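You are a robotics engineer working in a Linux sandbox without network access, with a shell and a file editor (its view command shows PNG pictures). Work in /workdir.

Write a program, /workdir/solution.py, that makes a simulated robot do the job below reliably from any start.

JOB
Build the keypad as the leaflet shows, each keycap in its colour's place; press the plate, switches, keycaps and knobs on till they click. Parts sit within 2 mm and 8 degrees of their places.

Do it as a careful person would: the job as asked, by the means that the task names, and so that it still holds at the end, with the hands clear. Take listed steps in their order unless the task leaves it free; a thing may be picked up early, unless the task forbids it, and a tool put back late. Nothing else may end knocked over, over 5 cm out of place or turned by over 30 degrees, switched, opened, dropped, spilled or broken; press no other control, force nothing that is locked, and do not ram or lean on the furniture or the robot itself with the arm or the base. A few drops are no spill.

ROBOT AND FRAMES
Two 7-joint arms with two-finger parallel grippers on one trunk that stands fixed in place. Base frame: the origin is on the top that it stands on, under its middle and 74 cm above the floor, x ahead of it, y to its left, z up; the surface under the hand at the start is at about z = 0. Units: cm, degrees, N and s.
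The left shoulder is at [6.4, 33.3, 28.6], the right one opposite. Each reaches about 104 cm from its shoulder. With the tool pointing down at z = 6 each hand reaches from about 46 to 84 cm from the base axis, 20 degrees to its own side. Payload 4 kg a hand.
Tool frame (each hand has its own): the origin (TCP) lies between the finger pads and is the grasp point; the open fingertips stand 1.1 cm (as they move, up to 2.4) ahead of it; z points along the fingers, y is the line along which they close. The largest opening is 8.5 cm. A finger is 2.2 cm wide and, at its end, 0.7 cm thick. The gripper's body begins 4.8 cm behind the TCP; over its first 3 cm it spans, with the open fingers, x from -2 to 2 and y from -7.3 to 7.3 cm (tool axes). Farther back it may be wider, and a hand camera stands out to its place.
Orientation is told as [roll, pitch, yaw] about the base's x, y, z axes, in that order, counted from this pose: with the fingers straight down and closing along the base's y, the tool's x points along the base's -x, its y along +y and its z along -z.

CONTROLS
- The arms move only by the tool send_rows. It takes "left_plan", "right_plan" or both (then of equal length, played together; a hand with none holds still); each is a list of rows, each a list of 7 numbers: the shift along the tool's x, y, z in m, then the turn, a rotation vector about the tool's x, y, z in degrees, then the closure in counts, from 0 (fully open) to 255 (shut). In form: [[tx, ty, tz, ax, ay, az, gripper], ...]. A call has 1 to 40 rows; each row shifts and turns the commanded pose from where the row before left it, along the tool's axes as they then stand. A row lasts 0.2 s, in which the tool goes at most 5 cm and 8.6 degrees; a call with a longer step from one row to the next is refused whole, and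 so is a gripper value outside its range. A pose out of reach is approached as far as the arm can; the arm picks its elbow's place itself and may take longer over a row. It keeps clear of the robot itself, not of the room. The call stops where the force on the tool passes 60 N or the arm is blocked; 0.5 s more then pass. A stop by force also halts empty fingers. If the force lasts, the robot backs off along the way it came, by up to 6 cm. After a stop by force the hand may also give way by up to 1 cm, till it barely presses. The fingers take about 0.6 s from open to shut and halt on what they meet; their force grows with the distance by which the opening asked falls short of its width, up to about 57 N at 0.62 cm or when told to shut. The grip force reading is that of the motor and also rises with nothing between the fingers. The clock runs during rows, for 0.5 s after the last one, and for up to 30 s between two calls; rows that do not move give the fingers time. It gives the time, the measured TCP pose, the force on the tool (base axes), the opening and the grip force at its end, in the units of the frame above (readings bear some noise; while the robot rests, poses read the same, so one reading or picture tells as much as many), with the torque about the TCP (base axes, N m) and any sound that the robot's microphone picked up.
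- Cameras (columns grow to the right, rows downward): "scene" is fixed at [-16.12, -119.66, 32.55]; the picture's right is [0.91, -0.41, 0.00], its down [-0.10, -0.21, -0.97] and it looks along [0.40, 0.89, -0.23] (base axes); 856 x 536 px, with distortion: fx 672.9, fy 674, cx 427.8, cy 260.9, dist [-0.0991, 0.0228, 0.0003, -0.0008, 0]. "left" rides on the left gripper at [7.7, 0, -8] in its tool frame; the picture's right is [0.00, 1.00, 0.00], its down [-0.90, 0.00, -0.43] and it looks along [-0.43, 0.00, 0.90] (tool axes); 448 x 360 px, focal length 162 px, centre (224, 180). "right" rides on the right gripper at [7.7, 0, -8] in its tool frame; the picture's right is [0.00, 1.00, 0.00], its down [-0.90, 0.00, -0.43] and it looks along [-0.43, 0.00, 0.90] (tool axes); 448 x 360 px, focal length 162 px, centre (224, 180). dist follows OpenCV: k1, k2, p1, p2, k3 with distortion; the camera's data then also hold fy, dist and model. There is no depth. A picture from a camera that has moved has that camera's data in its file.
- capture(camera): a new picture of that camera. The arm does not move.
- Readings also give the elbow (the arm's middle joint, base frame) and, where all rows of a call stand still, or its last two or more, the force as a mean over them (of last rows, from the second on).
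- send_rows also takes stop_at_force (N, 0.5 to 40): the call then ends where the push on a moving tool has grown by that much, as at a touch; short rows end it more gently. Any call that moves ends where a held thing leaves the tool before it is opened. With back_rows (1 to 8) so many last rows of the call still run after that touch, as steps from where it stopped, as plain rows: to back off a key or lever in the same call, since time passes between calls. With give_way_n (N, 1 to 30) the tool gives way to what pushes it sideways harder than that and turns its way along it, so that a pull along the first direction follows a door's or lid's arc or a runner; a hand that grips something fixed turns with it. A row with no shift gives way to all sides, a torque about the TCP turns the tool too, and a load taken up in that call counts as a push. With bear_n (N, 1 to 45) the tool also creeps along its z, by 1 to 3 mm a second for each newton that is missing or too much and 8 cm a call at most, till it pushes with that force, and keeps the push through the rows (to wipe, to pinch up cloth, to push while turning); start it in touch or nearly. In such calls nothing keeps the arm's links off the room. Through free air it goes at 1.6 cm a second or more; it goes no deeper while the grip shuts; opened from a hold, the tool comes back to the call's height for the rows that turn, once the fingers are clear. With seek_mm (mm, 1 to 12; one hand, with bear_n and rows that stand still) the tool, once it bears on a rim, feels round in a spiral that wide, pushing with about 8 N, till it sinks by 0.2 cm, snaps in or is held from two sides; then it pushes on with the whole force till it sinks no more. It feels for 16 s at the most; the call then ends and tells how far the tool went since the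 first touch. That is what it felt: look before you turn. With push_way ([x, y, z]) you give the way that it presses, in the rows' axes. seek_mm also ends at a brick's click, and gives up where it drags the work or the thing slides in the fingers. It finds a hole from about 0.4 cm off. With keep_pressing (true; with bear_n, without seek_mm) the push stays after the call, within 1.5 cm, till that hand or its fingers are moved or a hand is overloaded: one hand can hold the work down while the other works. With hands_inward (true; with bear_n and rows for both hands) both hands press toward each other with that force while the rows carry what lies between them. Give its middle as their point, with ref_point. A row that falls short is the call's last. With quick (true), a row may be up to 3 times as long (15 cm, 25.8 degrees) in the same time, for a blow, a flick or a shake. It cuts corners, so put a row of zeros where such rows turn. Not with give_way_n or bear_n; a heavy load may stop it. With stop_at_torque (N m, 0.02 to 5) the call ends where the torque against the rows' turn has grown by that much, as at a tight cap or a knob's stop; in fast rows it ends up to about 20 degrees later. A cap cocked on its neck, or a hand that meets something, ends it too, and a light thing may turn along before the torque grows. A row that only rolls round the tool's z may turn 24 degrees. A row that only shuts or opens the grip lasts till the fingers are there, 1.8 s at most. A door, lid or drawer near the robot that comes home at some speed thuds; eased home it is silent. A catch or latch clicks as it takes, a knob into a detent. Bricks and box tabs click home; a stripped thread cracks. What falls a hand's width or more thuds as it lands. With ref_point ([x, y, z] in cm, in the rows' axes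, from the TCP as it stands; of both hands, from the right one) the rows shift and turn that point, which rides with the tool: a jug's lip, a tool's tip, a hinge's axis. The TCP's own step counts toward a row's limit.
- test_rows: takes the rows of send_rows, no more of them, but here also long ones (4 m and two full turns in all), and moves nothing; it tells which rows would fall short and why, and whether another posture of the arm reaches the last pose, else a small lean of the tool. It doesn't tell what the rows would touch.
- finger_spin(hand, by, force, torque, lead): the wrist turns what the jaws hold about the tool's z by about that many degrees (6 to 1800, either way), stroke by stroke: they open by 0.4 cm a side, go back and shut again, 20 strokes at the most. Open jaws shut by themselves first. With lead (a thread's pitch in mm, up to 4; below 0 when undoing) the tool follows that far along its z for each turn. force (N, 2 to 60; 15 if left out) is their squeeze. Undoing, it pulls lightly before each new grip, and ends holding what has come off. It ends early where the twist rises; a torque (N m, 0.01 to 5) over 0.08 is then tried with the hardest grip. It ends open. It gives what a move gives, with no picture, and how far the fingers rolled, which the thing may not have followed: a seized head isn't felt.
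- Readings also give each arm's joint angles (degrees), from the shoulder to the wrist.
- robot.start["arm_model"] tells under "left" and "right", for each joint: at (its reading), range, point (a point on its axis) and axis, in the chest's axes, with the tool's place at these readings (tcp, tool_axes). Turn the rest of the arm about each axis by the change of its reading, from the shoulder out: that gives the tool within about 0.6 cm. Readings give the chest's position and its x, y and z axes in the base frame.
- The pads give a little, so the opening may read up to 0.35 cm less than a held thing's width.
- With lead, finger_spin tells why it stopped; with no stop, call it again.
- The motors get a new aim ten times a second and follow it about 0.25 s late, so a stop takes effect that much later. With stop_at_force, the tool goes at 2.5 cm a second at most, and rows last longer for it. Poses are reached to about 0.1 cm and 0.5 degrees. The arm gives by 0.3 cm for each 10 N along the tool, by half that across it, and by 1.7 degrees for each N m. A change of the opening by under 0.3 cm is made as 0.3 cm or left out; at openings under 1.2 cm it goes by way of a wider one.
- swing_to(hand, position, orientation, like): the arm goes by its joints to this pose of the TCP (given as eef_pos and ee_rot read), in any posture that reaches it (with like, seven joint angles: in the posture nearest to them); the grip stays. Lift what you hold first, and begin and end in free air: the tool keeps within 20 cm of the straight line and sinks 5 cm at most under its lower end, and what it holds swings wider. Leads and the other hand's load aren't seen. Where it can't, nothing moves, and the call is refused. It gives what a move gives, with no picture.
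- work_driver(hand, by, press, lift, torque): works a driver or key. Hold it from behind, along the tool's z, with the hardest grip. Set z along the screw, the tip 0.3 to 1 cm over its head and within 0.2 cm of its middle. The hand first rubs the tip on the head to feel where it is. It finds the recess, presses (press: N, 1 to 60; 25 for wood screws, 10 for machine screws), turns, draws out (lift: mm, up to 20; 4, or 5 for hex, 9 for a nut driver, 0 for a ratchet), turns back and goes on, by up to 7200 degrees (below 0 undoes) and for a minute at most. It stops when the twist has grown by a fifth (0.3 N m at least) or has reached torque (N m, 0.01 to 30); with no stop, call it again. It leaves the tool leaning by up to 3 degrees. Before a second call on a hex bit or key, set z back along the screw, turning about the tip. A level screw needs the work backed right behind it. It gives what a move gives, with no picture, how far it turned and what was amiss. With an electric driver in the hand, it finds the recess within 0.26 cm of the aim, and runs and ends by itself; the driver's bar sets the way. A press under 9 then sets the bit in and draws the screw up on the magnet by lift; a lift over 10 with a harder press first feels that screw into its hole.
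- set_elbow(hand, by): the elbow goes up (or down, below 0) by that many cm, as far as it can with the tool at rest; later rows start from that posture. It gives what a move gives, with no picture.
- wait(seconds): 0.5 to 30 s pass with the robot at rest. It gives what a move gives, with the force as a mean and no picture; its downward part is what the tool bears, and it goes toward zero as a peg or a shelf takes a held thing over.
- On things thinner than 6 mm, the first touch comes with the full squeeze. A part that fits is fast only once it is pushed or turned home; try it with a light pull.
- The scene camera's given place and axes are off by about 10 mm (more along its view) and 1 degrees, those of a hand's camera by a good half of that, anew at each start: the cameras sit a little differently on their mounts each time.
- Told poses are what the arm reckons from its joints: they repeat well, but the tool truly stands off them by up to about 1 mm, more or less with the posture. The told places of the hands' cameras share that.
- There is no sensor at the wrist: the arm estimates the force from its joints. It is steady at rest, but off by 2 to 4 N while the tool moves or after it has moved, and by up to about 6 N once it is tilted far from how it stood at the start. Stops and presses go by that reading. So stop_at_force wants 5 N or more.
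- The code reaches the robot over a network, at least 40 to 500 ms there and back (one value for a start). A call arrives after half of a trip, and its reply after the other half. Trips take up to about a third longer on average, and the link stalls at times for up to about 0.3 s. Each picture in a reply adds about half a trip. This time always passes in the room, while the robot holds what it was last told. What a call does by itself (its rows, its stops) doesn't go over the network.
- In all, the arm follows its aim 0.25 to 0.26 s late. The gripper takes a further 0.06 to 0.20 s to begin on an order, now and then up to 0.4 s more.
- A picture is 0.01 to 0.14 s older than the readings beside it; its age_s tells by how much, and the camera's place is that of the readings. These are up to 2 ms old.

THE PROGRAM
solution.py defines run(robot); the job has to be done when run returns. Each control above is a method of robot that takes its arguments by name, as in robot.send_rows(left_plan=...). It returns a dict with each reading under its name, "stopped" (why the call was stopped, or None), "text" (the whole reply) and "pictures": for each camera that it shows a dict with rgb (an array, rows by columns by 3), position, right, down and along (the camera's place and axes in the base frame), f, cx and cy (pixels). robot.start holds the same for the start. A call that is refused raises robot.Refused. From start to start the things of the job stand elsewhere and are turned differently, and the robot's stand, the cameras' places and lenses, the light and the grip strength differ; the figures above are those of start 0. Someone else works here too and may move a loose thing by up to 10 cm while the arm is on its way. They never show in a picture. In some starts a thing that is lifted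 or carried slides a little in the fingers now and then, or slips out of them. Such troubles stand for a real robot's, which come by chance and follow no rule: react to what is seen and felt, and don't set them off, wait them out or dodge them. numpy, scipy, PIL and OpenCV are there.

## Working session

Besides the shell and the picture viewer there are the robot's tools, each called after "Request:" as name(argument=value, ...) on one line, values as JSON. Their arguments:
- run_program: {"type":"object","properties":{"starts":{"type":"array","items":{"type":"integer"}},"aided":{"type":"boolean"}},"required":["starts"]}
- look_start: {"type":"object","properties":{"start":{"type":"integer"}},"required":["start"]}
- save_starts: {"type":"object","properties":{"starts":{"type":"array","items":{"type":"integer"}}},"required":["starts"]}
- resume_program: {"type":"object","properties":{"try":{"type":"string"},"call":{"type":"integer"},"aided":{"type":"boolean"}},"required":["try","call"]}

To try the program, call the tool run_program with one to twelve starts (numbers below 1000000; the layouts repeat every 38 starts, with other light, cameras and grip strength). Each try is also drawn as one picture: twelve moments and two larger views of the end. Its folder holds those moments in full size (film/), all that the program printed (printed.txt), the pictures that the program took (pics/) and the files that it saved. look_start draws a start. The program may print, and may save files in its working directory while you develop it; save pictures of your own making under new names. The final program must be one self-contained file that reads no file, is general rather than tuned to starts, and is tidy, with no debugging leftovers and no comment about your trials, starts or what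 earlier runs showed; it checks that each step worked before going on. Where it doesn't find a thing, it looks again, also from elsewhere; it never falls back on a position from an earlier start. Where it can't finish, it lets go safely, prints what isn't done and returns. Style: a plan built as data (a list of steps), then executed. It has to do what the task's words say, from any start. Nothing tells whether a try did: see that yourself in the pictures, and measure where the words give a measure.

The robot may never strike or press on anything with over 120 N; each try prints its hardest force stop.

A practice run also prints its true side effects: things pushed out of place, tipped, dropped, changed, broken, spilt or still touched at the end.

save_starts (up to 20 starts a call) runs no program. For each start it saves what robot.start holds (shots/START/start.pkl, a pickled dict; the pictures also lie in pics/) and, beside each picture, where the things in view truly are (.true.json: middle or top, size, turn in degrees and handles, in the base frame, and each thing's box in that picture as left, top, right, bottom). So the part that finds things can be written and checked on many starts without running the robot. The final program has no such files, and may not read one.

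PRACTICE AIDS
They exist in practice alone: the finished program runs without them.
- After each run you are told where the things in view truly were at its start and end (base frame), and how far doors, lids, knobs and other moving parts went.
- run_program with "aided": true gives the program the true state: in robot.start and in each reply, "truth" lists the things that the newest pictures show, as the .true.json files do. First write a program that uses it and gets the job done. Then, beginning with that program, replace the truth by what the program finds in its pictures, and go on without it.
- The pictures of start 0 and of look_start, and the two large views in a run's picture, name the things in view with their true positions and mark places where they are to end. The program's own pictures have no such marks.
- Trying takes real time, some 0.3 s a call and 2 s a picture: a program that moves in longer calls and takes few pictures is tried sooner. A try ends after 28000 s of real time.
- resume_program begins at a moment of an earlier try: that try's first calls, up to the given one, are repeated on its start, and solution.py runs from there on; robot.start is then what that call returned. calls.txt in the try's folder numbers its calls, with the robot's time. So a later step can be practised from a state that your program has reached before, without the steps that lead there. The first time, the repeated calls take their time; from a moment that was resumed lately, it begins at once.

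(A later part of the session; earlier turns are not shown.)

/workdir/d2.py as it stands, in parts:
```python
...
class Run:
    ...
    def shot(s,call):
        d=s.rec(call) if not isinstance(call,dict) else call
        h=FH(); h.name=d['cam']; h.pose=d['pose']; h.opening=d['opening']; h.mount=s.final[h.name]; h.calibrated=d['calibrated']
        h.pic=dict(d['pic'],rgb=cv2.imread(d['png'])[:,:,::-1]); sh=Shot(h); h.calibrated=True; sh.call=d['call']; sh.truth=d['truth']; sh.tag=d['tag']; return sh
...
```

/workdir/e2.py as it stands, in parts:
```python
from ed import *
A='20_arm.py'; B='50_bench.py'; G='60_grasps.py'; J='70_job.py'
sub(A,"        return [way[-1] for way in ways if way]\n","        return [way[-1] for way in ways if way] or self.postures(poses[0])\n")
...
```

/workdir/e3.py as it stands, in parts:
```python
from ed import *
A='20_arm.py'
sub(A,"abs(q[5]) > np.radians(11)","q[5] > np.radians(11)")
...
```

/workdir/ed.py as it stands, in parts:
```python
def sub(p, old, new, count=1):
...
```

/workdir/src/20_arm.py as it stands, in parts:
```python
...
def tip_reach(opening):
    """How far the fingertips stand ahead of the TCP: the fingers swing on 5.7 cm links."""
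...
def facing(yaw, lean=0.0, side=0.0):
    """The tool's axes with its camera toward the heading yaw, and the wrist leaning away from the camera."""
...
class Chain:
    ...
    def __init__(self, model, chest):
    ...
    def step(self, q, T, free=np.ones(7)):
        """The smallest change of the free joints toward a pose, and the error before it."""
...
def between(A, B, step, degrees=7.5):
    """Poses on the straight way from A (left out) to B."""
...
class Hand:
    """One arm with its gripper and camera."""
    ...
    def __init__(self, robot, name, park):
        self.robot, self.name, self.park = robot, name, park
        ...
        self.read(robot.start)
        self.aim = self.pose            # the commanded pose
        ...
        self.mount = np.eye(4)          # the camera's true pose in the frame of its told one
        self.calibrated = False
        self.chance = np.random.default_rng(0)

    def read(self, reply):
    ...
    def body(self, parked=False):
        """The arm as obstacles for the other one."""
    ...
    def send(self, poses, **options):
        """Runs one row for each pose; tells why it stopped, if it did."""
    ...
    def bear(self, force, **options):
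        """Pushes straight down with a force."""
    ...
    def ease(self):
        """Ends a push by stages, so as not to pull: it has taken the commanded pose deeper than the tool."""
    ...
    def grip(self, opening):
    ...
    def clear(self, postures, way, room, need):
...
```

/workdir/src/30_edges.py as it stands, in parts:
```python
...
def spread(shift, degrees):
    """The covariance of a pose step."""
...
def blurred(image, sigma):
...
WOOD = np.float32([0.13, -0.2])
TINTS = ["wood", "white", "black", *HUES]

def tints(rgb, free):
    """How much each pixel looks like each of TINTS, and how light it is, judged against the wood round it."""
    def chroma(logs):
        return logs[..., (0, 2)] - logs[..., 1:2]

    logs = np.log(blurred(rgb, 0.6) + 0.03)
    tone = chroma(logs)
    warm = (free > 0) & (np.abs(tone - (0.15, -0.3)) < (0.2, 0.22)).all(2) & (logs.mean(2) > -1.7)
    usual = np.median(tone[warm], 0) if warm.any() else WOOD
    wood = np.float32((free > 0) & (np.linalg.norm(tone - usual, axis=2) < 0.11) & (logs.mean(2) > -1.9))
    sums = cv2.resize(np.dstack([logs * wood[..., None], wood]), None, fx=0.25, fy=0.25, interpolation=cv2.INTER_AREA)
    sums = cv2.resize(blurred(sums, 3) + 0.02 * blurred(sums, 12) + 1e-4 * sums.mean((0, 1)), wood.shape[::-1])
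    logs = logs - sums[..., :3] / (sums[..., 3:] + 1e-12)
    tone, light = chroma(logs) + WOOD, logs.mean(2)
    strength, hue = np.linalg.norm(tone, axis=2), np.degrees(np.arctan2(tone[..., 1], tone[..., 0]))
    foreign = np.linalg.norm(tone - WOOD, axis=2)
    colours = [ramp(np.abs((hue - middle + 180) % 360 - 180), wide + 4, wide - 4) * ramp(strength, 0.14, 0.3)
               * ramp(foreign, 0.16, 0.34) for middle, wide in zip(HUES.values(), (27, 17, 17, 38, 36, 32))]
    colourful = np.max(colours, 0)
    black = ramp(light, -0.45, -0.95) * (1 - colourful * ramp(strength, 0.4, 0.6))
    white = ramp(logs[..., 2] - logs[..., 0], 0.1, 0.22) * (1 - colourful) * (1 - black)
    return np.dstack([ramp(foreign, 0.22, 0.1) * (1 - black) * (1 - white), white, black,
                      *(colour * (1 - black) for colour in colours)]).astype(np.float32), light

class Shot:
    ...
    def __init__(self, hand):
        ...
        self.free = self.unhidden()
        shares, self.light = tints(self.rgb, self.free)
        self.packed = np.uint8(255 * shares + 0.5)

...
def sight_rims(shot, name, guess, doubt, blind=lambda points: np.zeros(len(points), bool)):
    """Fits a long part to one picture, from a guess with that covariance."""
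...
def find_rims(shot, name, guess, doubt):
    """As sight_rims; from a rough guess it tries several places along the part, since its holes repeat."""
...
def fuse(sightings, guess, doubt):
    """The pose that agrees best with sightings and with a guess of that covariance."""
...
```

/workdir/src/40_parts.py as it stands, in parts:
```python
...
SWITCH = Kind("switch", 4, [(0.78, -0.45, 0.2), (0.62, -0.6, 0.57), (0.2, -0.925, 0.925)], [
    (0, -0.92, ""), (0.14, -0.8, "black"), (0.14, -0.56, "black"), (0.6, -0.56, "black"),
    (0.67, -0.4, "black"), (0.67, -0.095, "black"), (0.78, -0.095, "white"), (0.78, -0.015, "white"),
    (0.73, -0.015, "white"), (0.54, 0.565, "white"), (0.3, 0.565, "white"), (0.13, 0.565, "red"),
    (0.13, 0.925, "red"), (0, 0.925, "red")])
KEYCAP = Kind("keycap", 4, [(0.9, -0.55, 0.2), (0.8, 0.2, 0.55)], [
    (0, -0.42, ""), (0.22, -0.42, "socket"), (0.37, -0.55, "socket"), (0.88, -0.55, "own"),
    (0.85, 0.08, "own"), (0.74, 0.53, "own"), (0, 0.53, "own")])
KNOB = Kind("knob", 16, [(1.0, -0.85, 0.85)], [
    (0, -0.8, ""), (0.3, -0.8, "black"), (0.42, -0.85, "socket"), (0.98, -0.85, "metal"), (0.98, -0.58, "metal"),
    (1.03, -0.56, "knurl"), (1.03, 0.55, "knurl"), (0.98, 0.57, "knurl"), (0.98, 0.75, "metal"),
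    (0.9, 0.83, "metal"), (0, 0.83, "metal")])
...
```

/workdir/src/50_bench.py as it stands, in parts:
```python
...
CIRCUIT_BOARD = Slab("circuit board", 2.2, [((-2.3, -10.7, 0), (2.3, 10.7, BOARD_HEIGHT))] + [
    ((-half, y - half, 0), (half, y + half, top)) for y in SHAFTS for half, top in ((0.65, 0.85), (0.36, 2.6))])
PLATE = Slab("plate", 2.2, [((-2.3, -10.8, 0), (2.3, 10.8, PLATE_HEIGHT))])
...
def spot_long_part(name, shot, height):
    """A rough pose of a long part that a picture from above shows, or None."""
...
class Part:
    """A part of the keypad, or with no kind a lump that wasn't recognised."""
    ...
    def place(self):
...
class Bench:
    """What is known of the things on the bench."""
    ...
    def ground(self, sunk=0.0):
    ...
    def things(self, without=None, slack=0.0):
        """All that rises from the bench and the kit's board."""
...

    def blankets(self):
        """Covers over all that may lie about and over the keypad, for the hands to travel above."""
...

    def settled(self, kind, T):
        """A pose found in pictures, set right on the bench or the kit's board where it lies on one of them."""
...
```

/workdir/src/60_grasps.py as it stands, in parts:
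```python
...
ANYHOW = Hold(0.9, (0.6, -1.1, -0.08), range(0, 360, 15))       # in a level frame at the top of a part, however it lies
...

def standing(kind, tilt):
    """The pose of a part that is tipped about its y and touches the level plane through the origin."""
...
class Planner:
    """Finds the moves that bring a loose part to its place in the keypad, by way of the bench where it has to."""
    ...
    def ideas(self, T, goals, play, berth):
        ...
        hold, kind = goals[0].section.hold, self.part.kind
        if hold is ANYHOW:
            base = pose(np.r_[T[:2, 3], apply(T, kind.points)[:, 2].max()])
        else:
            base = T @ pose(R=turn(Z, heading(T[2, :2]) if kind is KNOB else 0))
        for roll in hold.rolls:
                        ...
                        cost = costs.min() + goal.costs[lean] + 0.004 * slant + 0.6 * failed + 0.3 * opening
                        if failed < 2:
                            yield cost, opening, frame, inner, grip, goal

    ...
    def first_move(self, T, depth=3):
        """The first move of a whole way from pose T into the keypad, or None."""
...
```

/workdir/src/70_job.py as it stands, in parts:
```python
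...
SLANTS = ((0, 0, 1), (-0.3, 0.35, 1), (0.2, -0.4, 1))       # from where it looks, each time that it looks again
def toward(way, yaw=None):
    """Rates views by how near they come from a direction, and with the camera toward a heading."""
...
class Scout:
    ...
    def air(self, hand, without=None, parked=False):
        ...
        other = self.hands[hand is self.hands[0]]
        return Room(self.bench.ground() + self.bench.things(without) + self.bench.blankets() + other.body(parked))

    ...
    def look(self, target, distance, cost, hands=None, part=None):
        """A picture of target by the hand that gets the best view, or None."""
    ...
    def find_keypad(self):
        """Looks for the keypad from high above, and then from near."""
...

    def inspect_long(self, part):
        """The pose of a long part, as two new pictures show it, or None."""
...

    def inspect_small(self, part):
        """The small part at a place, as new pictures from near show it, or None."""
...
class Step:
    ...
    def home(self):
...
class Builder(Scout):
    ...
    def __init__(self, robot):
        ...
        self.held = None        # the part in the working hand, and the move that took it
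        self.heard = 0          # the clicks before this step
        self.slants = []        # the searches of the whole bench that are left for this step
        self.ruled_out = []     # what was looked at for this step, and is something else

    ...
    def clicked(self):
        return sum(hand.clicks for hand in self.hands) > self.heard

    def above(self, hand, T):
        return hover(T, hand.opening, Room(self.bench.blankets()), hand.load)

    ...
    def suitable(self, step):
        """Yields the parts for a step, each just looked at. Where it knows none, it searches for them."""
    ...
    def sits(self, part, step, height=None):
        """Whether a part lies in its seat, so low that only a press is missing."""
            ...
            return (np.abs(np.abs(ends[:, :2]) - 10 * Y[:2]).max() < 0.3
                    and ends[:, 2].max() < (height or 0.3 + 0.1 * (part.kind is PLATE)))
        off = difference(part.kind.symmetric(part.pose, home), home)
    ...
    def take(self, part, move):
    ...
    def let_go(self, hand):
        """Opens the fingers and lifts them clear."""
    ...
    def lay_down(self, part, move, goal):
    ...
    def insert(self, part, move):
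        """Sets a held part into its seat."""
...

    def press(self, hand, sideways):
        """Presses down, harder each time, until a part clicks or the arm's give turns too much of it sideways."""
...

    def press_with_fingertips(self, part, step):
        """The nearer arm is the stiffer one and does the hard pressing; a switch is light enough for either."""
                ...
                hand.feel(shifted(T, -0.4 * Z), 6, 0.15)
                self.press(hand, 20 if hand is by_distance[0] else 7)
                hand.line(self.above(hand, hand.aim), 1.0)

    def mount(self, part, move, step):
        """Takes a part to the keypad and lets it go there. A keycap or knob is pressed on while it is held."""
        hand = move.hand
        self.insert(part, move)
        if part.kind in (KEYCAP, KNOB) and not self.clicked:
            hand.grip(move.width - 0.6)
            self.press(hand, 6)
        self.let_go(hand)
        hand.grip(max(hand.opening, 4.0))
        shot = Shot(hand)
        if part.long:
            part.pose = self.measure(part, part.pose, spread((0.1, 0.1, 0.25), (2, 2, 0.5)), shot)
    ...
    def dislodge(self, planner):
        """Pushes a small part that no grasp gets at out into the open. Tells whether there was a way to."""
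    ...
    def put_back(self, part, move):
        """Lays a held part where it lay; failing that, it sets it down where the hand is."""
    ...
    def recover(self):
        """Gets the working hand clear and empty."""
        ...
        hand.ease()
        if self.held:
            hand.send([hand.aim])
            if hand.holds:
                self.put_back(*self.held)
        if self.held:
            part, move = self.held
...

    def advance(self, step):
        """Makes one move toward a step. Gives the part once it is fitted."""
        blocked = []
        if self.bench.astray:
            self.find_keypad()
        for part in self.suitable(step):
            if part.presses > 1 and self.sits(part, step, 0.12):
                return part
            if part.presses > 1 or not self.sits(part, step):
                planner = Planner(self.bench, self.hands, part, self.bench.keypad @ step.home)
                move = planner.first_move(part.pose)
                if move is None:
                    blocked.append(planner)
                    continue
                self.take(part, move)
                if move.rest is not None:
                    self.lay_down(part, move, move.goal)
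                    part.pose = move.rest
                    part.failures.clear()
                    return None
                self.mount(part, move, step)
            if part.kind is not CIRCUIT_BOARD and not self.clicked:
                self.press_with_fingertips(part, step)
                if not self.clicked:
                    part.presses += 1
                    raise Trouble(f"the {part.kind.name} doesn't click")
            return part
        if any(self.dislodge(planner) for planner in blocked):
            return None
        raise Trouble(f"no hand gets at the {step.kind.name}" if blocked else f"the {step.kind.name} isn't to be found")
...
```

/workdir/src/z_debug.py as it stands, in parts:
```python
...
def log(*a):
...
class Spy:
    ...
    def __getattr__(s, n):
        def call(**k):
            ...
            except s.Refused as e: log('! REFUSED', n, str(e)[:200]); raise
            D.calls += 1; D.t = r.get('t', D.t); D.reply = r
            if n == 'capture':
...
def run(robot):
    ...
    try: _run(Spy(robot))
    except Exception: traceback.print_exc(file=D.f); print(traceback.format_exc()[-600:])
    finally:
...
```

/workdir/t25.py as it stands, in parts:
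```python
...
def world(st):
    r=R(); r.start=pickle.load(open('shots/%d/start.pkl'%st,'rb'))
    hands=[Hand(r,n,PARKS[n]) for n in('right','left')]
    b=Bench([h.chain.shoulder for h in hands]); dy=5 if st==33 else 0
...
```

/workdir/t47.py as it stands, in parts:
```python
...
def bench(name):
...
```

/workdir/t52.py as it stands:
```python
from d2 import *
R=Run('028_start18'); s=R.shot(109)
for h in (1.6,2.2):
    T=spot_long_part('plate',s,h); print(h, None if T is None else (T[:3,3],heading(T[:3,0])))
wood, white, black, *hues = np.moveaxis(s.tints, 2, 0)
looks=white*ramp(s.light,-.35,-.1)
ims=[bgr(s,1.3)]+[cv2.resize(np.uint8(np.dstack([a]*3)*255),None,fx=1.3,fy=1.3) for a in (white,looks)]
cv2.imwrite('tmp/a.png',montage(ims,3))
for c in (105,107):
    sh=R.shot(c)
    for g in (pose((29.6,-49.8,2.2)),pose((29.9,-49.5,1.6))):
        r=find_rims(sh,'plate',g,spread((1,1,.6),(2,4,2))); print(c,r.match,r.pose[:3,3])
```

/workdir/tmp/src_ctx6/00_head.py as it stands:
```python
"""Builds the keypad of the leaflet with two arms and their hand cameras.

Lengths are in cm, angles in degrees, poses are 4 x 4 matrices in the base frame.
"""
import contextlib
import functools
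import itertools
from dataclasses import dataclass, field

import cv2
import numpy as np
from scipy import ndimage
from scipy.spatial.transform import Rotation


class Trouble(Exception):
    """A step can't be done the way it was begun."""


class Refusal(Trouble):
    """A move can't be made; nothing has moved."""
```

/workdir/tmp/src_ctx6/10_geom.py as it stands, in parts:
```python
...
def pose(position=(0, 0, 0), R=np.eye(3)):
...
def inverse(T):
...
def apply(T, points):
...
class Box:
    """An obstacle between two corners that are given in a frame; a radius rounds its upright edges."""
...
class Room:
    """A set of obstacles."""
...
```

```bash
cd /workdir && cp -r src tmp/src_ctx8 && grep -n "tints(" src/*.py *.py | grep -v "^t[0-9]" ; cat ed.py; cat > tmp/e.py <<'E'
from ed import *
between('30_edges.py','def tints(rgb, free):','    wood = np.float32((free > 0)','''def chroma(logs):
    return logs[..., (0, 2)] - logs[..., 1:2]


def wood_tone(logs, free):
    """The chroma of the wood in a picture: the warmest of the pale tones that fill much of it."""
    tones = chroma(logs[(free > 0) & (logs.mean(2) > -1.7)][::7])
    tones = tones[(np.abs(tones - (0.15, -0.3)) < (0.2, 0.22)).all(1)]
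    if len(tones) < 100:
        return WOOD
    warmth = tones @ (1, -1)
    usual = tones[np.argsort(warmth)[int(0.9 * len(tones))]]
    for _ in range(5):
        usual = np.median(tones[np.linalg.norm(tones - usual, axis=1) < 0.1], 0)
    return usual


def tints(logs, free, usual):
    """How much each pixel looks like each of TINTS, and how light it is, judged against the wood round it."""
    tone = chroma(logs)
''')
sub('30_edges.py','''        shares, self.light = tints(self.rgb, self.free)
''','''        logs = np.log(blurred(self.rgb, 0.6) + 0.03)
        hand.woods.append(wood_tone(logs, self.free))
        shares, self.light = tints(logs, self.free, np.median(hand.woods, 0))
''')
sub('20_arm.py','''        self.calibrated = False
''','''        self.calibrated = False
        self.woods = []                 # the tone of the wood in each picture of its camera
''')
between('50_bench.py','    def blankets(self):','    def settled(','''    def blankets(self, without=None):
        """Covers over all that may lie about and over the keypad, for the hands to travel above."""
        covers = [Box(np.eye(4), (-100, -150, 0), (100, 150, self.LYING))]
        if self.fitted:
            top = max(part.place[2] + part.kind.points[:, 2].max() for part in self.fitted)
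            covers.append(Box(self.keypad, (-2.4, -10.9, 0), (2.4, 10.9, top)))
        for part in self.loose:
            if part.kind and not part.long and part is not without:
                points = apply(part.pose, part.kind.points)
                if points[:, 2].max() > self.LYING:
                    covers.append(Box(np.eye(4), points.min(0) * (1, 1, 0) - 0.3, points.max(0) + (0.3, 0.3, 0)))
        return covers

''')
sub('70_job.py','''        return Room(self.bench.ground() + self.bench.things(without) + self.bench.blankets() + other.body(parked))''',
'''        return Room(self.bench.ground() + self.bench.things(without) + self.bench.blankets(without) + other.body(parked))''')
sub('70_job.py','Room(self.bench.blankets()), hand.load)','Room(self.bench.blankets(self.held and self.held[0])), hand.load)')
sub('70_job.py','ends[:, 2].max() < (height or 0.3 + 0.1 * (part.kind is PLATE)))','ends[:, 2].max() < (height or 0.45))')
between('70_job.py','    def inspect_long(self, part):','    def inspect_small(','''    def guesses(self, part):
        """Where a long part may lie, with the covariance: where it was, then where views from high above show it."""
        yield part.pose, spread((0.3, 0.3, 0.2), (1, 1, 1.5))
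        for aside in (0, 10, -10):
            shot = self.look(part.place + aside * Y + self.hands[0].chance.normal(0, 2, 3), 34, toward(Z), part=part)
            T = shot and spot_long_part(part.kind.name, shot, 2.0)
            if T is not None:
                yield T, spread((1, 1, 0.8), (4, 10, 2))

    def inspect_long(self, part):
        """The pose of a long part, as two new pictures show it, or None."""
        for guess, doubt in self.guesses(part):
            shots = [self.look(apply(guess, (0, y, 0.5)), 16, toward(Z), part=part) for y in (4, -4)]
            sightings = [find_rims(shot, part.kind.name, guess, doubt) for shot in shots if shot]
            best = max(sightings, key=lambda sighting: sighting.match, default=None)
            if best and best.match > 0.5:
                sightings = [sight_rims(s.shot, part.kind.name, best.pose, spread(0.15, (1, 2, 1))) for s in sightings]
                return fuse([s for s in sightings if s.match > 0.5], best.pose, doubt)
        return None

''')
between('70_job.py','    def press(self, hand, sideways):','    def press_with_fingertips','''    def press(self, hand, most, sideways):
        """Presses down, harder each time, until a part clicks or the arm's give turns too much of it sideways."""
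        before = hand.force
        for force in (10, 16, 23, 31, 38, 45):
            if self.clicked or force > most or np.linalg.norm((hand.force - before)[:2]) > sideways or hand.bear(force):
                break
        hand.ease()

''')
sub('70_job.py','self.press(hand, 20 if hand is by_distance[0] else 7)','self.press(hand, 45, 20 if hand is by_distance[0] else 7)')
between('70_job.py','    def mount(self, part, move, step):','        hand.grip(max(hand.opening, 4.0))','''    def mount(self, part, move, step):
        """Takes a part to the keypad and lets it go there, a keycap or knob after as much of a press as the grip bears."""
        hand = move.hand
        self.insert(part, move)
        if part.kind in (KEYCAP, KNOB) and not self.clicked:
            hand.grip(move.width - 0.6)
            self.press(hand, 16, 6)
        self.let_go(hand)
        if self.clicked:
            return
''')
sub('70_job.py','''        if self.held:
            hand.send([hand.aim])
            if hand.holds:
                self.put_back(*self.held)
''','''        if self.held:
            hand.send([hand.aim])
            if hand.holds and not self.clicked:
                self.put_back(*self.held)
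''')
sub('70_job.py','''        self.heard = 0          # the clicks before this step
''','''        self.heard = 0          # the clicks before this step
        self.chosen = None      # the part that it works on
''')
sub('70_job.py','''        return sum(hand.clicks for hand in self.hands) > self.heard
''','''        """Whether the chosen part has been heard to go home."""
        return sum(hand.clicks for hand in self.hands) > self.heard
''')
between('70_job.py','    def advance(self, step):','        if any(self.dislodge(planner)','''    def advance(self, step):
        """Makes one move toward a step. Tells whether the chosen part is then fitted."""
        blocked = []
        if self.bench.astray:
            self.find_keypad()
        for part in self.suitable(step):
            self.chosen, self.heard = part, sum(hand.clicks for hand in self.hands)
            if part.presses > 1 and self.sits(part, step, 0.12):
                return True
            if part.presses > 1 or not self.sits(part, step):
                planner = Planner(self.bench, self.hands, part, self.bench.keypad @ step.home)
                move = planner.first_move(part.pose)
                if move is None:
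                    blocked.append(planner)
                    continue
                self.take(part, move)
                if move.rest is not None:
                    self.lay_down(part, move, move.goal)
                    part.pose = move.rest
                    part.failures.clear()
                    return False
                self.mount(part, move, step)
            if part.kind is not CIRCUIT_BOARD and not self.clicked:
                self.press_with_fingertips(part, step)
                if not self.clicked:
                    part.presses += 1
                    raise Trouble(f"the {part.kind.name} doesn't click")
            return True
''')
E
sed -n '/def fit/,/def build/p' src/70_job.py
```

```text
src/30_edges.py:40:def tints(rgb, free):
src/30_edges.py:77:        shares, self.light = tints(self.rgb, self.free)
src/30_edges.py:81:    def tints(self):
solution.py:639:def tints(rgb, free):
solution.py:676:        shares, self.light = tints(self.rgb, self.free)
solution.py:680:    def tints(self):
def sub(p, old, new, count=1):
    p = 'src/' + p; s = open(p).read()
    assert s.count(old) >= 1, ('NOT FOUND', p, old[:70])
    assert count != 1 or s.count(old) == 1, ('MANY', p, old[:70])
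    open(p, 'w').write(s.replace(old, new))
def between(p, a, b, new):
    """replaces from the start of a up to (not including) b"""
    p = 'src/' + p; s = open(p).read(); i = s.index(a); j = s.index(b, i) if b else len(s)
    open(p, 'w').write(s[:i] + new + s[j:])
    def fit(self, step):
        """Does a step, or raises Trouble."""
        self.heard, self.slants, self.ruled_out = sum(hand.clicks for hand in self.hands), list(SLANTS), []
        for _ in range(self.ATTEMPTS):
            try:
                part = self.advance(step)
            except Trouble as trouble:
                print(f"{step}: {trouble}")
                with contextlib.suppress(Trouble):
                    self.recover()
                continue
            if part:
                self.bench.loose.remove(part)
                self.bench.fitted.append(Part(part.kind, part.colour, step.home))
                return
        raise Trouble(f"the {step} can't be fitted")

    def build(self):
```

```bash
cd /workdir && ./py - <<'E'
s=open('tmp/e.py').read()
s=s.replace('''                sightings = [sight_rims(s.shot, part.kind.name, best.pose, spread(0.15, (1, 2, 1))) for s in sightings]
                return fuse([s for s in sightings if s.match > 0.5], best.pose, doubt)
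''','''                T = fuse([best], guess, doubt)
                sightings = [sight_rims(s.shot, part.kind.name, T, spread(0.15, (1, 2, 1))) for s in sightings]
                return fuse([s for s in sightings if s.match > 0.5] or [best], guess, doubt)
''')
s=s.replace("self.chosen, self.heard = part, sum(hand.clicks for hand in self.hands)","self.chosen = part")
s+='''
sub('70_job.py',"""        self.heard = 0          # the clicks before this step
""","")
sub('70_job.py',"return sum(hand.clicks for hand in self.hands) > self.heard",'return self.sounds[-1:] in (["snap"], ["click"])')
between('70_job.py','        if any(self.dislodge(planner)','        raise Trouble(f"no hand gets at',"""        if any(self.dislodge(planner) for planner in blocked):
            return False
""")
between('70_job.py','        self.heard, self.slants, self.ruled_out =','        raise Trouble(f"the {step} can',"""        self.chosen, self.slants, self.ruled_out = None, list(SLANTS), []
        self.sounds.clear()
        for _ in range(self.ATTEMPTS):
            try:
                done = self.advance(step)
            except Trouble as trouble:
                print(f"{step}: {trouble}")
                with contextlib.suppress(Trouble):
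                    self.recover()
                done = self.clicked
            if done and self.chosen:
                self.bench.loose.remove(self.chosen)
                self.bench.fitted.append(Part(step.kind, step.colour, step.home))
                return
""")
between('70_job.py','''+"'''"+'''        if self.held:
            hand.send([hand.aim])'''+"'''"+''','        tips = apply(hand.pose, finger_points',"""        if self.held and not self.clicked:
            part, move = self.held
            hand.send([hand.aim])
            if hand.holds:
                self.put_back(part, move)
            if self.held:
                part.pose = pose(np.r_[(hand.pose @ inverse(move.grip))[:2, 3], move.start[2, 3]], move.start[:3, :3])
""")
between('70_job.py','        planner = Planner(self.bench, self.hands, part, self.bench.keypad @ step.home)\\n        top =','        by_distance =',"""        home = self.bench.keypad @ step.home
        planner = Planner(self.bench, self.hands, part, home)
        top = apply(home, Z * (part.kind.points[:, 2].max() + max(part.place[2] - home[2, 3], 0.1)))
""")
between('70_job.py','        self.hands = [Hand(robot, "right"','        self.bench = Bench(',"""        self.sounds = []        # of parts that go home or come off
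        self.hands = [Hand(robot, "right", pose((14, -68, 26), facing(0)), self.sounds),
                      Hand(robot, "left", pose((29, 17, 26), facing(90)), self.sounds)]     # the working one first
""")
sub('20_arm.py',"""    def __init__(self, robot, name, park):
        self.robot, self.name, self.park = robot, name, park
""","""    def __init__(self, robot, name, park, sounds):
        self.robot, self.name, self.park, self.sounds = robot, name, park, sounds
""")
sub('20_arm.py',"""        self.clicks = 0                 # how many parts it has heard snap home, less those that popped off
""","")
between('20_arm.py','        sounds = " ".join(line for','        return reply',"""        self.sounds += re.findall("snap|click|pop", " ".join(re.findall("^heard.*", reply["text"], re.MULTILINE)))
""")
sub('00_head.py','import itertools\\n','import itertools\\nimport re\\n')
'''
open('tmp/e.py','w').write(s)
E
PYTHONPATH=$PYTHONPATH:. ./py -c "exec(open('tmp/e.py').read())" && sed -i "s/Hand(r,n,PARKS\[n\])/Hand(r,n,PARKS[n],[])/" t25.py && sed -i "s/h=FH(); h.name/h=FH(); h.woods=s.__dict__.setdefault('w'+d['cam'],[]); h.name/" d2.py && sed -i "s/            D.calls += 1;/            if D.calls > 1600: raise SystemExit('debug cap')\n            D.calls += 1;/; s/    except Exception: traceback/    except (Exception, SystemExit): traceback/" src/z_debug.py && ./mk.sh d && ./py t52.py; grep -h "heard" runs/02[68]*/log.txt | sed 's/.*heard/heard/' | sort | uniq -c; grep -n "clicks\|heard" src/[0-9]*.py
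```

```text
1.6 (array([ 29.56, -49.94,   1.6 ]), np.float64(0.0))
2.2 (array([ 29.56, -49.69,   2.2 ]), np.float64(0.0))
105 1.0 [ 29.6  -49.85   2.16]
105 1.0 [ 29.6  -49.85   2.16]
107 1.0 [ 29.61 -49.82   2.18]
107 1.0 [ 29.61 -49.82   2.18]
    273 heard: snap
      2 heard: thud
      1 heard: thud, thud
src/20_arm.py:206:        self.sounds += re.findall("snap|click|pop", " ".join(re.findall("^heard.*", reply["text"], re.MULTILINE)))
src/70_job.py:255:        """Whether the chosen part has been heard to go home."""
src/70_job.py:394:        """Presses down, harder each time, until a part clicks or the arm's give turns too much of it sideways."""
```

```bash
cd /workdir && ./lgs 028_start19 'switch at +3.2' 60 165; echo; ./lgs 028_start25 'switch at +1.1' 32 165
```

```text
 164 380.8 fit =========== switch at +3.2
 169 387.0 inspect = True left [14.98 -47.29 0.8 ] t32 y0 err [0.18 0.01 -0. ] t31 y1.0 
 169 387.0 take right* open 2.6 [14.98 -47.53 3.8 ] y90 l20 s-0 -> [18.51 -59.31 4.9 ] y90 l20 s-0 release 32 rest 32
 169 387.0 detour = 3 
 177 420.9 measure = [14.84 -47.35 0.8 ] t32 y-0 err [0.04 -0.05 -0. ] t31 y1.0 | moved [-0.15 -0.06 0. 0.1 -0.09 -0.55] | gains [4.4 1.4] 
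 179 425.0 feel = False off [0.07 0.01 0.1 ] F [-1.7 -0.6 0.6] w 2.64 
 184 431.2 TROUBLE in take the fingers miss the switch 
 184 431.2 recover 
 193 457.3 inspect = True right [14.92 -47.29 0.83] t33 y1 err [0.02 0. 0.03] t31 y2.0 
 193 457.3 take right* open 2.7 [14.92 -47.53 3.79] y-90 l-20 s-0 -> [18.51 -59.31 4.89] y-90 l-20 s-0 release 33 rest 33
 197 482.6 measure = [14.84 -47.31 0.83] t33 y1 err [-0.06 -0.01 0.03] t31 y2.0 | moved [-0.08 -0.02 -0. -0.29 1.94 0.33] | gains [3.8 1.3] 
 199 486.8 feel = False off [0.05 0. 0.05] F [-1. 0.6 0.2] w 2.68 
 203 492.6 take = opening 0.88 
 203 492.6 lay_down [18.51 -59.07 1.93]
 205 497.2 feel = False off [-0.01 0.03 0.04] F [-1. -0.2 0.3] w 0.88 
 214 511.1 search_round search [18.51 -59.07 1.83]
 225 538.2 take_stock = sw[14 -25 133] kn[28 -74 1] purple[28 -60 5] sw[15 -19 128] red[13 -56 180] sw[14 -50 104] kn[31 -10 2] sw[21 -21 72] blue[22 -77 1] green[20
 225 538.2 inspect = False right [18.51 -59.07 1.83] t33 y1 err [4.61 -8.68 1.13] t107 y62.0 (22s)
 231 562.9 inspect = True right [14.98 -47.29 0.81] t30 y92 err [0.08 0.11 0.02] t31 y2.0 
 231 562.9 take right* open 2.7 [14.98 -47.52 3.79] y90 l20 s0 -> [18.51 -59.31 4.89] y90 l20 s0 release 30 rest 30
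 236 592.3 measure = [14.94 -47.36 0.82] t30 y91 err [0.04 0.04 0.02] t31 y2.0 | moved [-0.04 -0.07 0. -0.04 1.63 0.4 ] | gains [4.8 1.5] 
 238 596.5 feel = False off [0.02 0.07 -0.03] F [1.1 0.7 0.2] w 2.68 
 241 600.1 TROUBLE in take the fingers miss the switch 
 241 600.1 recover 
 250 625.8 inspect = True right [15.03 -47.33 0.85] t34 y1 err [0.03 0.07 0.05] t31 y3.0 
 250 625.8 take right* open 2.9 [16.02 -47.06 3.23] y-165 l45 s-0 -> [18.51 -60.11 4.33] y90 l45 s-0 release 34 rest 34
 255 645.5 measure = [15.01 -47.34 0.85] t35 y1 err [0.01 0.06 0.05] t31 y3.0 | moved [-0.01 -0.01 0. 0.28 0.01 -0.81] | gains [3.1 1.6] 
 257 649.8 feel = False off [0.03 -0. -0.05] F [-0.1 -1.6 0.7] w 2.88 
 260 654.0 take = opening 1.52 
 260 654.0 lay_down [18.51 -59.07 1.95]
 260 654.0 route = carry top 12 max 12 
 261 655.4 ! REFUSED swing_to it found no way there; nothing moved
 261 655.4 ! REFUSED swing_to it found no way there; nothing moved
 263 665.5 ! REFUSED swing_to it found no way there; nothing moved
 267 679.2 feel = False off [0.04 -0.04 -0.06] F [-0.6 0.2 1. ] w 1.52 
 278 693.5 inspect = True right [18.57 -58.97 1.8 ] t30 y-7 err [-0.03 0.03 0. ] t31 y-98.0 
 278 693.5 take right open 2.6 [17.8 -58.82 4.02] y173 l0 s-1 -> [21.74 -40.3 5.29] y90 l30 s0 SEAT
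 283 713.9 measure = [18.61 -59. 1.8 ] t31 y171 err [0.01 -0. 0. ] t31 y-98.0 | moved [0.05 -0.03 0. 0.1 -0.95 -2.16] | gains [3.7 1.7] 
 285 717.6 feel = False off [0.01 -0. -0.02] F [-0.4 -1.8 -0.5] w 2.56 
 287 720.4 take = opening 1.56 
 287 720.4 route = carry top 12 max 12 
 288 721.9 ! REFUSED swing_to it found no way there; nothing moved
 292 738.9 measure = [26.23 -39.87 6.52] t2 y89 err [0.03 -0.07 -0.07] t2 y-180.0 | moved [-0.02 0. -0.01 0.68 -1.86 -1.04] | gains [2.1 1.2] 
 292 738.9 sight_keypad = [21.71 -43.05 1.05] y-0.03 match 1.00 
 295 745.3 feel = True off [-0.02 -0.03 0.27] F [-0.8 1.2 0.5] w 1.56 
 299 749.5 sight_keypad = [21.7 -43.06 1.02] y-0.07 match 1.00 
 299 749.5 measure = [21.72 -39.85 3.22] t8 y93 err [0.01 0.05 0.02] t0 y-179.0 | moved [-0. 0.06 -0.01 8.32 -1.32 2.51] | gains [2.9 2.1] 
 299 749.5 press_with_fingertips 

 223 548.4 fit =========== switch at +1.1
 232 561.2 inspect = True left [27.37 -14.19 1.79] t32 y-0 err [-0.03 -0.1 -0. ] t31 y-180.0 
 232 561.2 take left open 2.6 [27.38 -15.28 3.82] y-90 l-12 s0 -> [21.63 -41.86 5.27] y-90 l20 s0 SEAT
 235 568.3 TROUBLE in measure the switch isn't where it should be gains [2.2 -0.1]
 235 568.3 recover 
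 240 575.5 inspect = True left [27.37 -14.23 1.8 ] t30 y1 err [-0.03 -0.14 -0. ] t31 y-180.0 
 240 575.5 take left open 2.6 [27.42 -14.7 4.1 ] y-89 l10 s1 -> [21.63 -41.22 5.2 ] y-90 l40 s0 SEAT
 243 582.8 measure = [27.38 -14.19 1.8 ] t30 y-90 err [-0.02 -0.1 -0. ] t31 y-180.0 | moved [0.01 0.04 0. -0.54 -0.61 -0.41] | gains [3.8 1.1] 
 245 586.9 feel = False off [0.01 0.01 -0.02] F [1.8 -1.6 2.4] w 2.56 
 247 589.9 take = opening 1.56 
 247 589.9 route = carry top 12 max 12 
 251 596.5 measure = [26.16 -41.99 6.51] t6 y-90 err [-0.14 -0.09 0.01] t2 y180.0 | moved [0. 0. -0. -5.83 -0.14 0.23] | gains [1.6 0.8] 
 251 596.5 sight_keypad = [21.63 -42.99 1.05] y-0.12 match 0.95 
 254 604.1 feel = True off [-0.04 -0.1 0.22] F [0.5 -0.5 3. ] w 1.56 
 258 608.4 sight_keypad = [21.59 -43.05 1.01] y-0.05 match 0.96 
 258 608.4 measure = [21.6 -41.99 3.21] t1 y-90 err [-0.1 0.01 0.02] t0 y-180.0 | moved [-0.03 -0.05 -0. 1.01 -0.27 -0.38] | gains [4.2 2.2] 
 258 608.4 press_with_fingertips 
 264 620.5 feel = False off [0.04 -0.01 0.25] F [0. 0.6 5.5] w 0.00 
 265 622.5 bear = 10 {} tip [21.63 -42.86 4.25] F [0. 1.7 9.4] w 0.00 
 266 624.7 ! send_rows heard: snap
 266 624.7 bear = 16 {} tip [21.63 -42.87 4.13] F [-1.3 7.3 16.5] w 0.00 
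 267 626.7 bear = 5.5 {} tip [21.64 -42.86 4.17] F [0.2 -0.1 5.3] w 0.00 
 268 628.8 bear = 2.0 {} tip [21.6 -42.8 4.26] F [1.1 -1.2 1.3] w 0.00 
 269 630.2 fit =========== switch at -1.1
 276 640.5 inspect = True left [32.33 -14.44 1.92] t0 y-42 err [-0.07 -0.14 0.02] t0 y-43.0 
 276 640.5 take left open 2.6 [32.31 -14.42 4.18] y-42 l15 s0 -> [21.59 -44.07 5.23] y-90 l15 s0 SEAT
 281 651.7 measure = [32.32 -14.38 1.92] t1 y-42 err [-0.08 -0.08 0.02] t0 y-43.0 | moved [-0.01 0.06 0. 0.37 0.58 -0.32] | gains [2.9 1.8] 
```

```bash
cd /workdir && grep -h -A6 "take [a-z]*\* " runs/028_start{2,8,11,14,20,21,25,33}/log.txt | grep "take\|TROUBLE" | sed 's/  */ /g' | cut -c1-150; sed -n '/^SWITCH/,/^KNOB/p' src/40_parts.py; sed -n '/^KNOB/,+6p' src/40_parts.py
```

```text
 303 627.9 take right* open 3.0 [ 38.03 -19.61 2.76] y-90 l15 s-0 -> [ 31.96 -17.6 3.86] y90 l15 s-0 release 136 rest 136
 315 659.2 take = opening 1.63 
 168 372.0 take left* open 2.9 [ 36.06 -19.83 3.6 ] y-75 l-0 s-0 -> [ 31.5 -17.28 4.7 ] y90 l-0 s-0 release 35 rest 35
 176 399.6 take = opening 1.36 
 551 1128.6 take right* open 3.5 [ 22.66 -76.57 2.58] y90 l0 s0 -> [ 18.47 -71.78 3.68] y90 l0 s0 release 0 rest 0
 560 1159.4 take = opening 2.52 
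 273 549.0 take left* open 2.8 [ 13.57 -29.24 2.78] y30 l-25 s-0 -> [ 29.99 -29.23 3.88] y90 l-25 s-0 release 105 rest 105
 284 573.4 take = opening 1.17 
SWITCH = Kind("switch", 4, [(0.78, -0.45, 0.2), (0.62, -0.6, 0.57), (0.2, -0.925, 0.925)], [
    (0, -0.92, ""), (0.14, -0.8, "black"), (0.14, -0.56, "black"), (0.6, -0.56, "black"),
    (0.67, -0.4, "black"), (0.67, -0.095, "black"), (0.78, -0.095, "white"), (0.78, -0.015, "white"),
    (0.73, -0.015, "white"), (0.54, 0.565, "white"), (0.3, 0.565, "white"), (0.13, 0.565, "red"),
    (0.13, 0.925, "red"), (0, 0.925, "red")])
KEYCAP = Kind("keycap", 4, [(0.9, -0.55, 0.2), (0.8, 0.2, 0.55)], [
    (0, -0.42, ""), (0.22, -0.42, "socket"), (0.37, -0.55, "socket"), (0.88, -0.55, "own"),
    (0.85, 0.08, "own"), (0.74, 0.53, "own"), (0, 0.53, "own")])
KNOB = Kind("knob", 16, [(1.0, -0.85, 0.85)], [
KNOB = Kind("knob", 16, [(1.0, -0.85, 0.85)], [
    (0, -0.8, ""), (0.3, -0.8, "black"), (0.42, -0.85, "socket"), (0.98, -0.85, "metal"), (0.98, -0.58, "metal"),
    (1.03, -0.56, "knurl"), (1.03, 0.55, "knurl"), (0.98, 0.57, "knurl"), (0.98, 0.75, "metal"),
    (0.9, 0.83, "metal"), (0, 0.83, "metal")])


SUITS = {
```

```bash
cd /workdir && cat > tmp/e.py <<'E'
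from ed import *
sub('60_grasps.py','''                        if failed < 2:
                            yield cost, opening''','''                        if hold is ANYHOW:
                            cost += 4 * (1 - pinched(apply(inverse(grip) @ inner, kind.points)) / (opening - play))
                        if failed < 2:
                            yield cost, opening''')
sub('60_grasps.py','''def standing(kind, tilt):''','''def pinched(points):
    """How wide a thing is between the pads, from its points in the tool frame."""
    across = points[(np.abs(points[:, 0]) < 1.1) & (points[:, 2] < tip_reach(ANYHOW.width) - 0.1), 1]
    return np.ptp(across) if len(across) else 0.0


def standing(kind, tilt):''')
E
./py -c "exec(open('tmp/e.py').read())" && ./mk.sh d && time ./py t25.py q 19 20 2>&1 | cut -c1-220; ./py -c "
from d2 import *
print([len(k.points) for k in (SWITCH,KEYCAP,KNOB)])"
```

```text
19: transfers 12, 191s
  switch [ 14.8 -47.3] tilt 30 y3: r* o2.7 [y180 l35 s0]->[y89 l35 s0] at [ 18. -60.] rel 30 rest 30 drop 0.1 | r o2.6 [y0 l-1 s0]->[y89 l29 s0] | 33s
  switch [ 14.6 -19.4] tilt 136 y-3: l o2.6 [y-176 l-1 s0]->[y-90 l59 s0] at [ 30. -30.] rel 75 rest 75 drop 0.0 | r o2.6 [y-90 l-45 s0]->[y90 l-1 s0] at [ 28. -19.] rel 30 rest 30 drop -0.0 | r o2.6 [y89 l-16 s0]->[y89 
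  switch [ 14.2 -25.4] tilt 136 y-5: l o2.6 [y60 l-13 s0]->[y90 l-13 s0] at [ 28. -27.] rel 136 rest 136 drop -0.0 | r o2.6 [y-90 l-41 s0]->[y-90 l55 s0] at [ 28. -27.] rel 39 rest 30 drop -0.0 | l o2.6 [y-90 l-5 s0]->[y
  keycap [ 22.2 -76.8] tilt 0 y5: r* o3.5 [y-90 l0 s0]->[y90 l0 s0] at [ 24. -71.] rel 0 rest 0 drop 0.1 | r o2.9 [y-129 l29 s0]->[y89 l29 s0] | 29s
  keycap [ 13.2 -56.2] tilt 180 y3: r o2.9 [y5 l-20 s0]->[y90 l59 s0] at [ 30. -43.] rel 100 rest 93 drop 0.0 | r o2.9 [y90 l2 s0]->[y90 l55 s0] at [ 30. -43.] rel 39 rest 0 drop 0.0 | l o2.9 [y-90 l20 s0]->[y-90 l20 s0]
  keycap [ 14.  -71.2] tilt 113 y1: r o2.9 [y103 l-3 s0]->[y90 l16 s0] at [ 18. -66.] rel 93 rest 93 drop 0.0 | r o2.9 [y90 l2 s0]->[y90 l55 s0] at [ 23. -58.] rel 39 rest 0 drop 0.0 | r o2.9 [y89 l25 s0]->[y89 l25 s0] |
20: transfers 5, 83s
  switch [ 12.4 -29.8] tilt 107 y-1: l o2.1 [y54 l-28 s0]->[y90 l1 s0] at [ 30. -30.] rel 136 rest 136 drop -0.0 | r o2.6 [y-90 l-36 s0]->[y-90 l59 s0] at [ 30. -30.] rel 39 rest 30 drop -0.0 | l o2.6 [y-90 l-1 s0]->[y-9
  keycap [ 38.2 -67. ] tilt 180 y5: r o2.9 [y-117 l-20 s0]->[y90 l59 s0] at [ 30. -56.] rel 100 rest 93 drop 0.0 | r o2.9 [y90 l-3 s0]->[y90 l50 s0] at [ 30. -56.] rel 39 rest 0 drop 0.0 | r o2.9 [y89 l29 s0]->[y89 l29 s
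[70, 35, 187]
real	3m12.934s
user	3m43.040s
sys	0m1.222s
```

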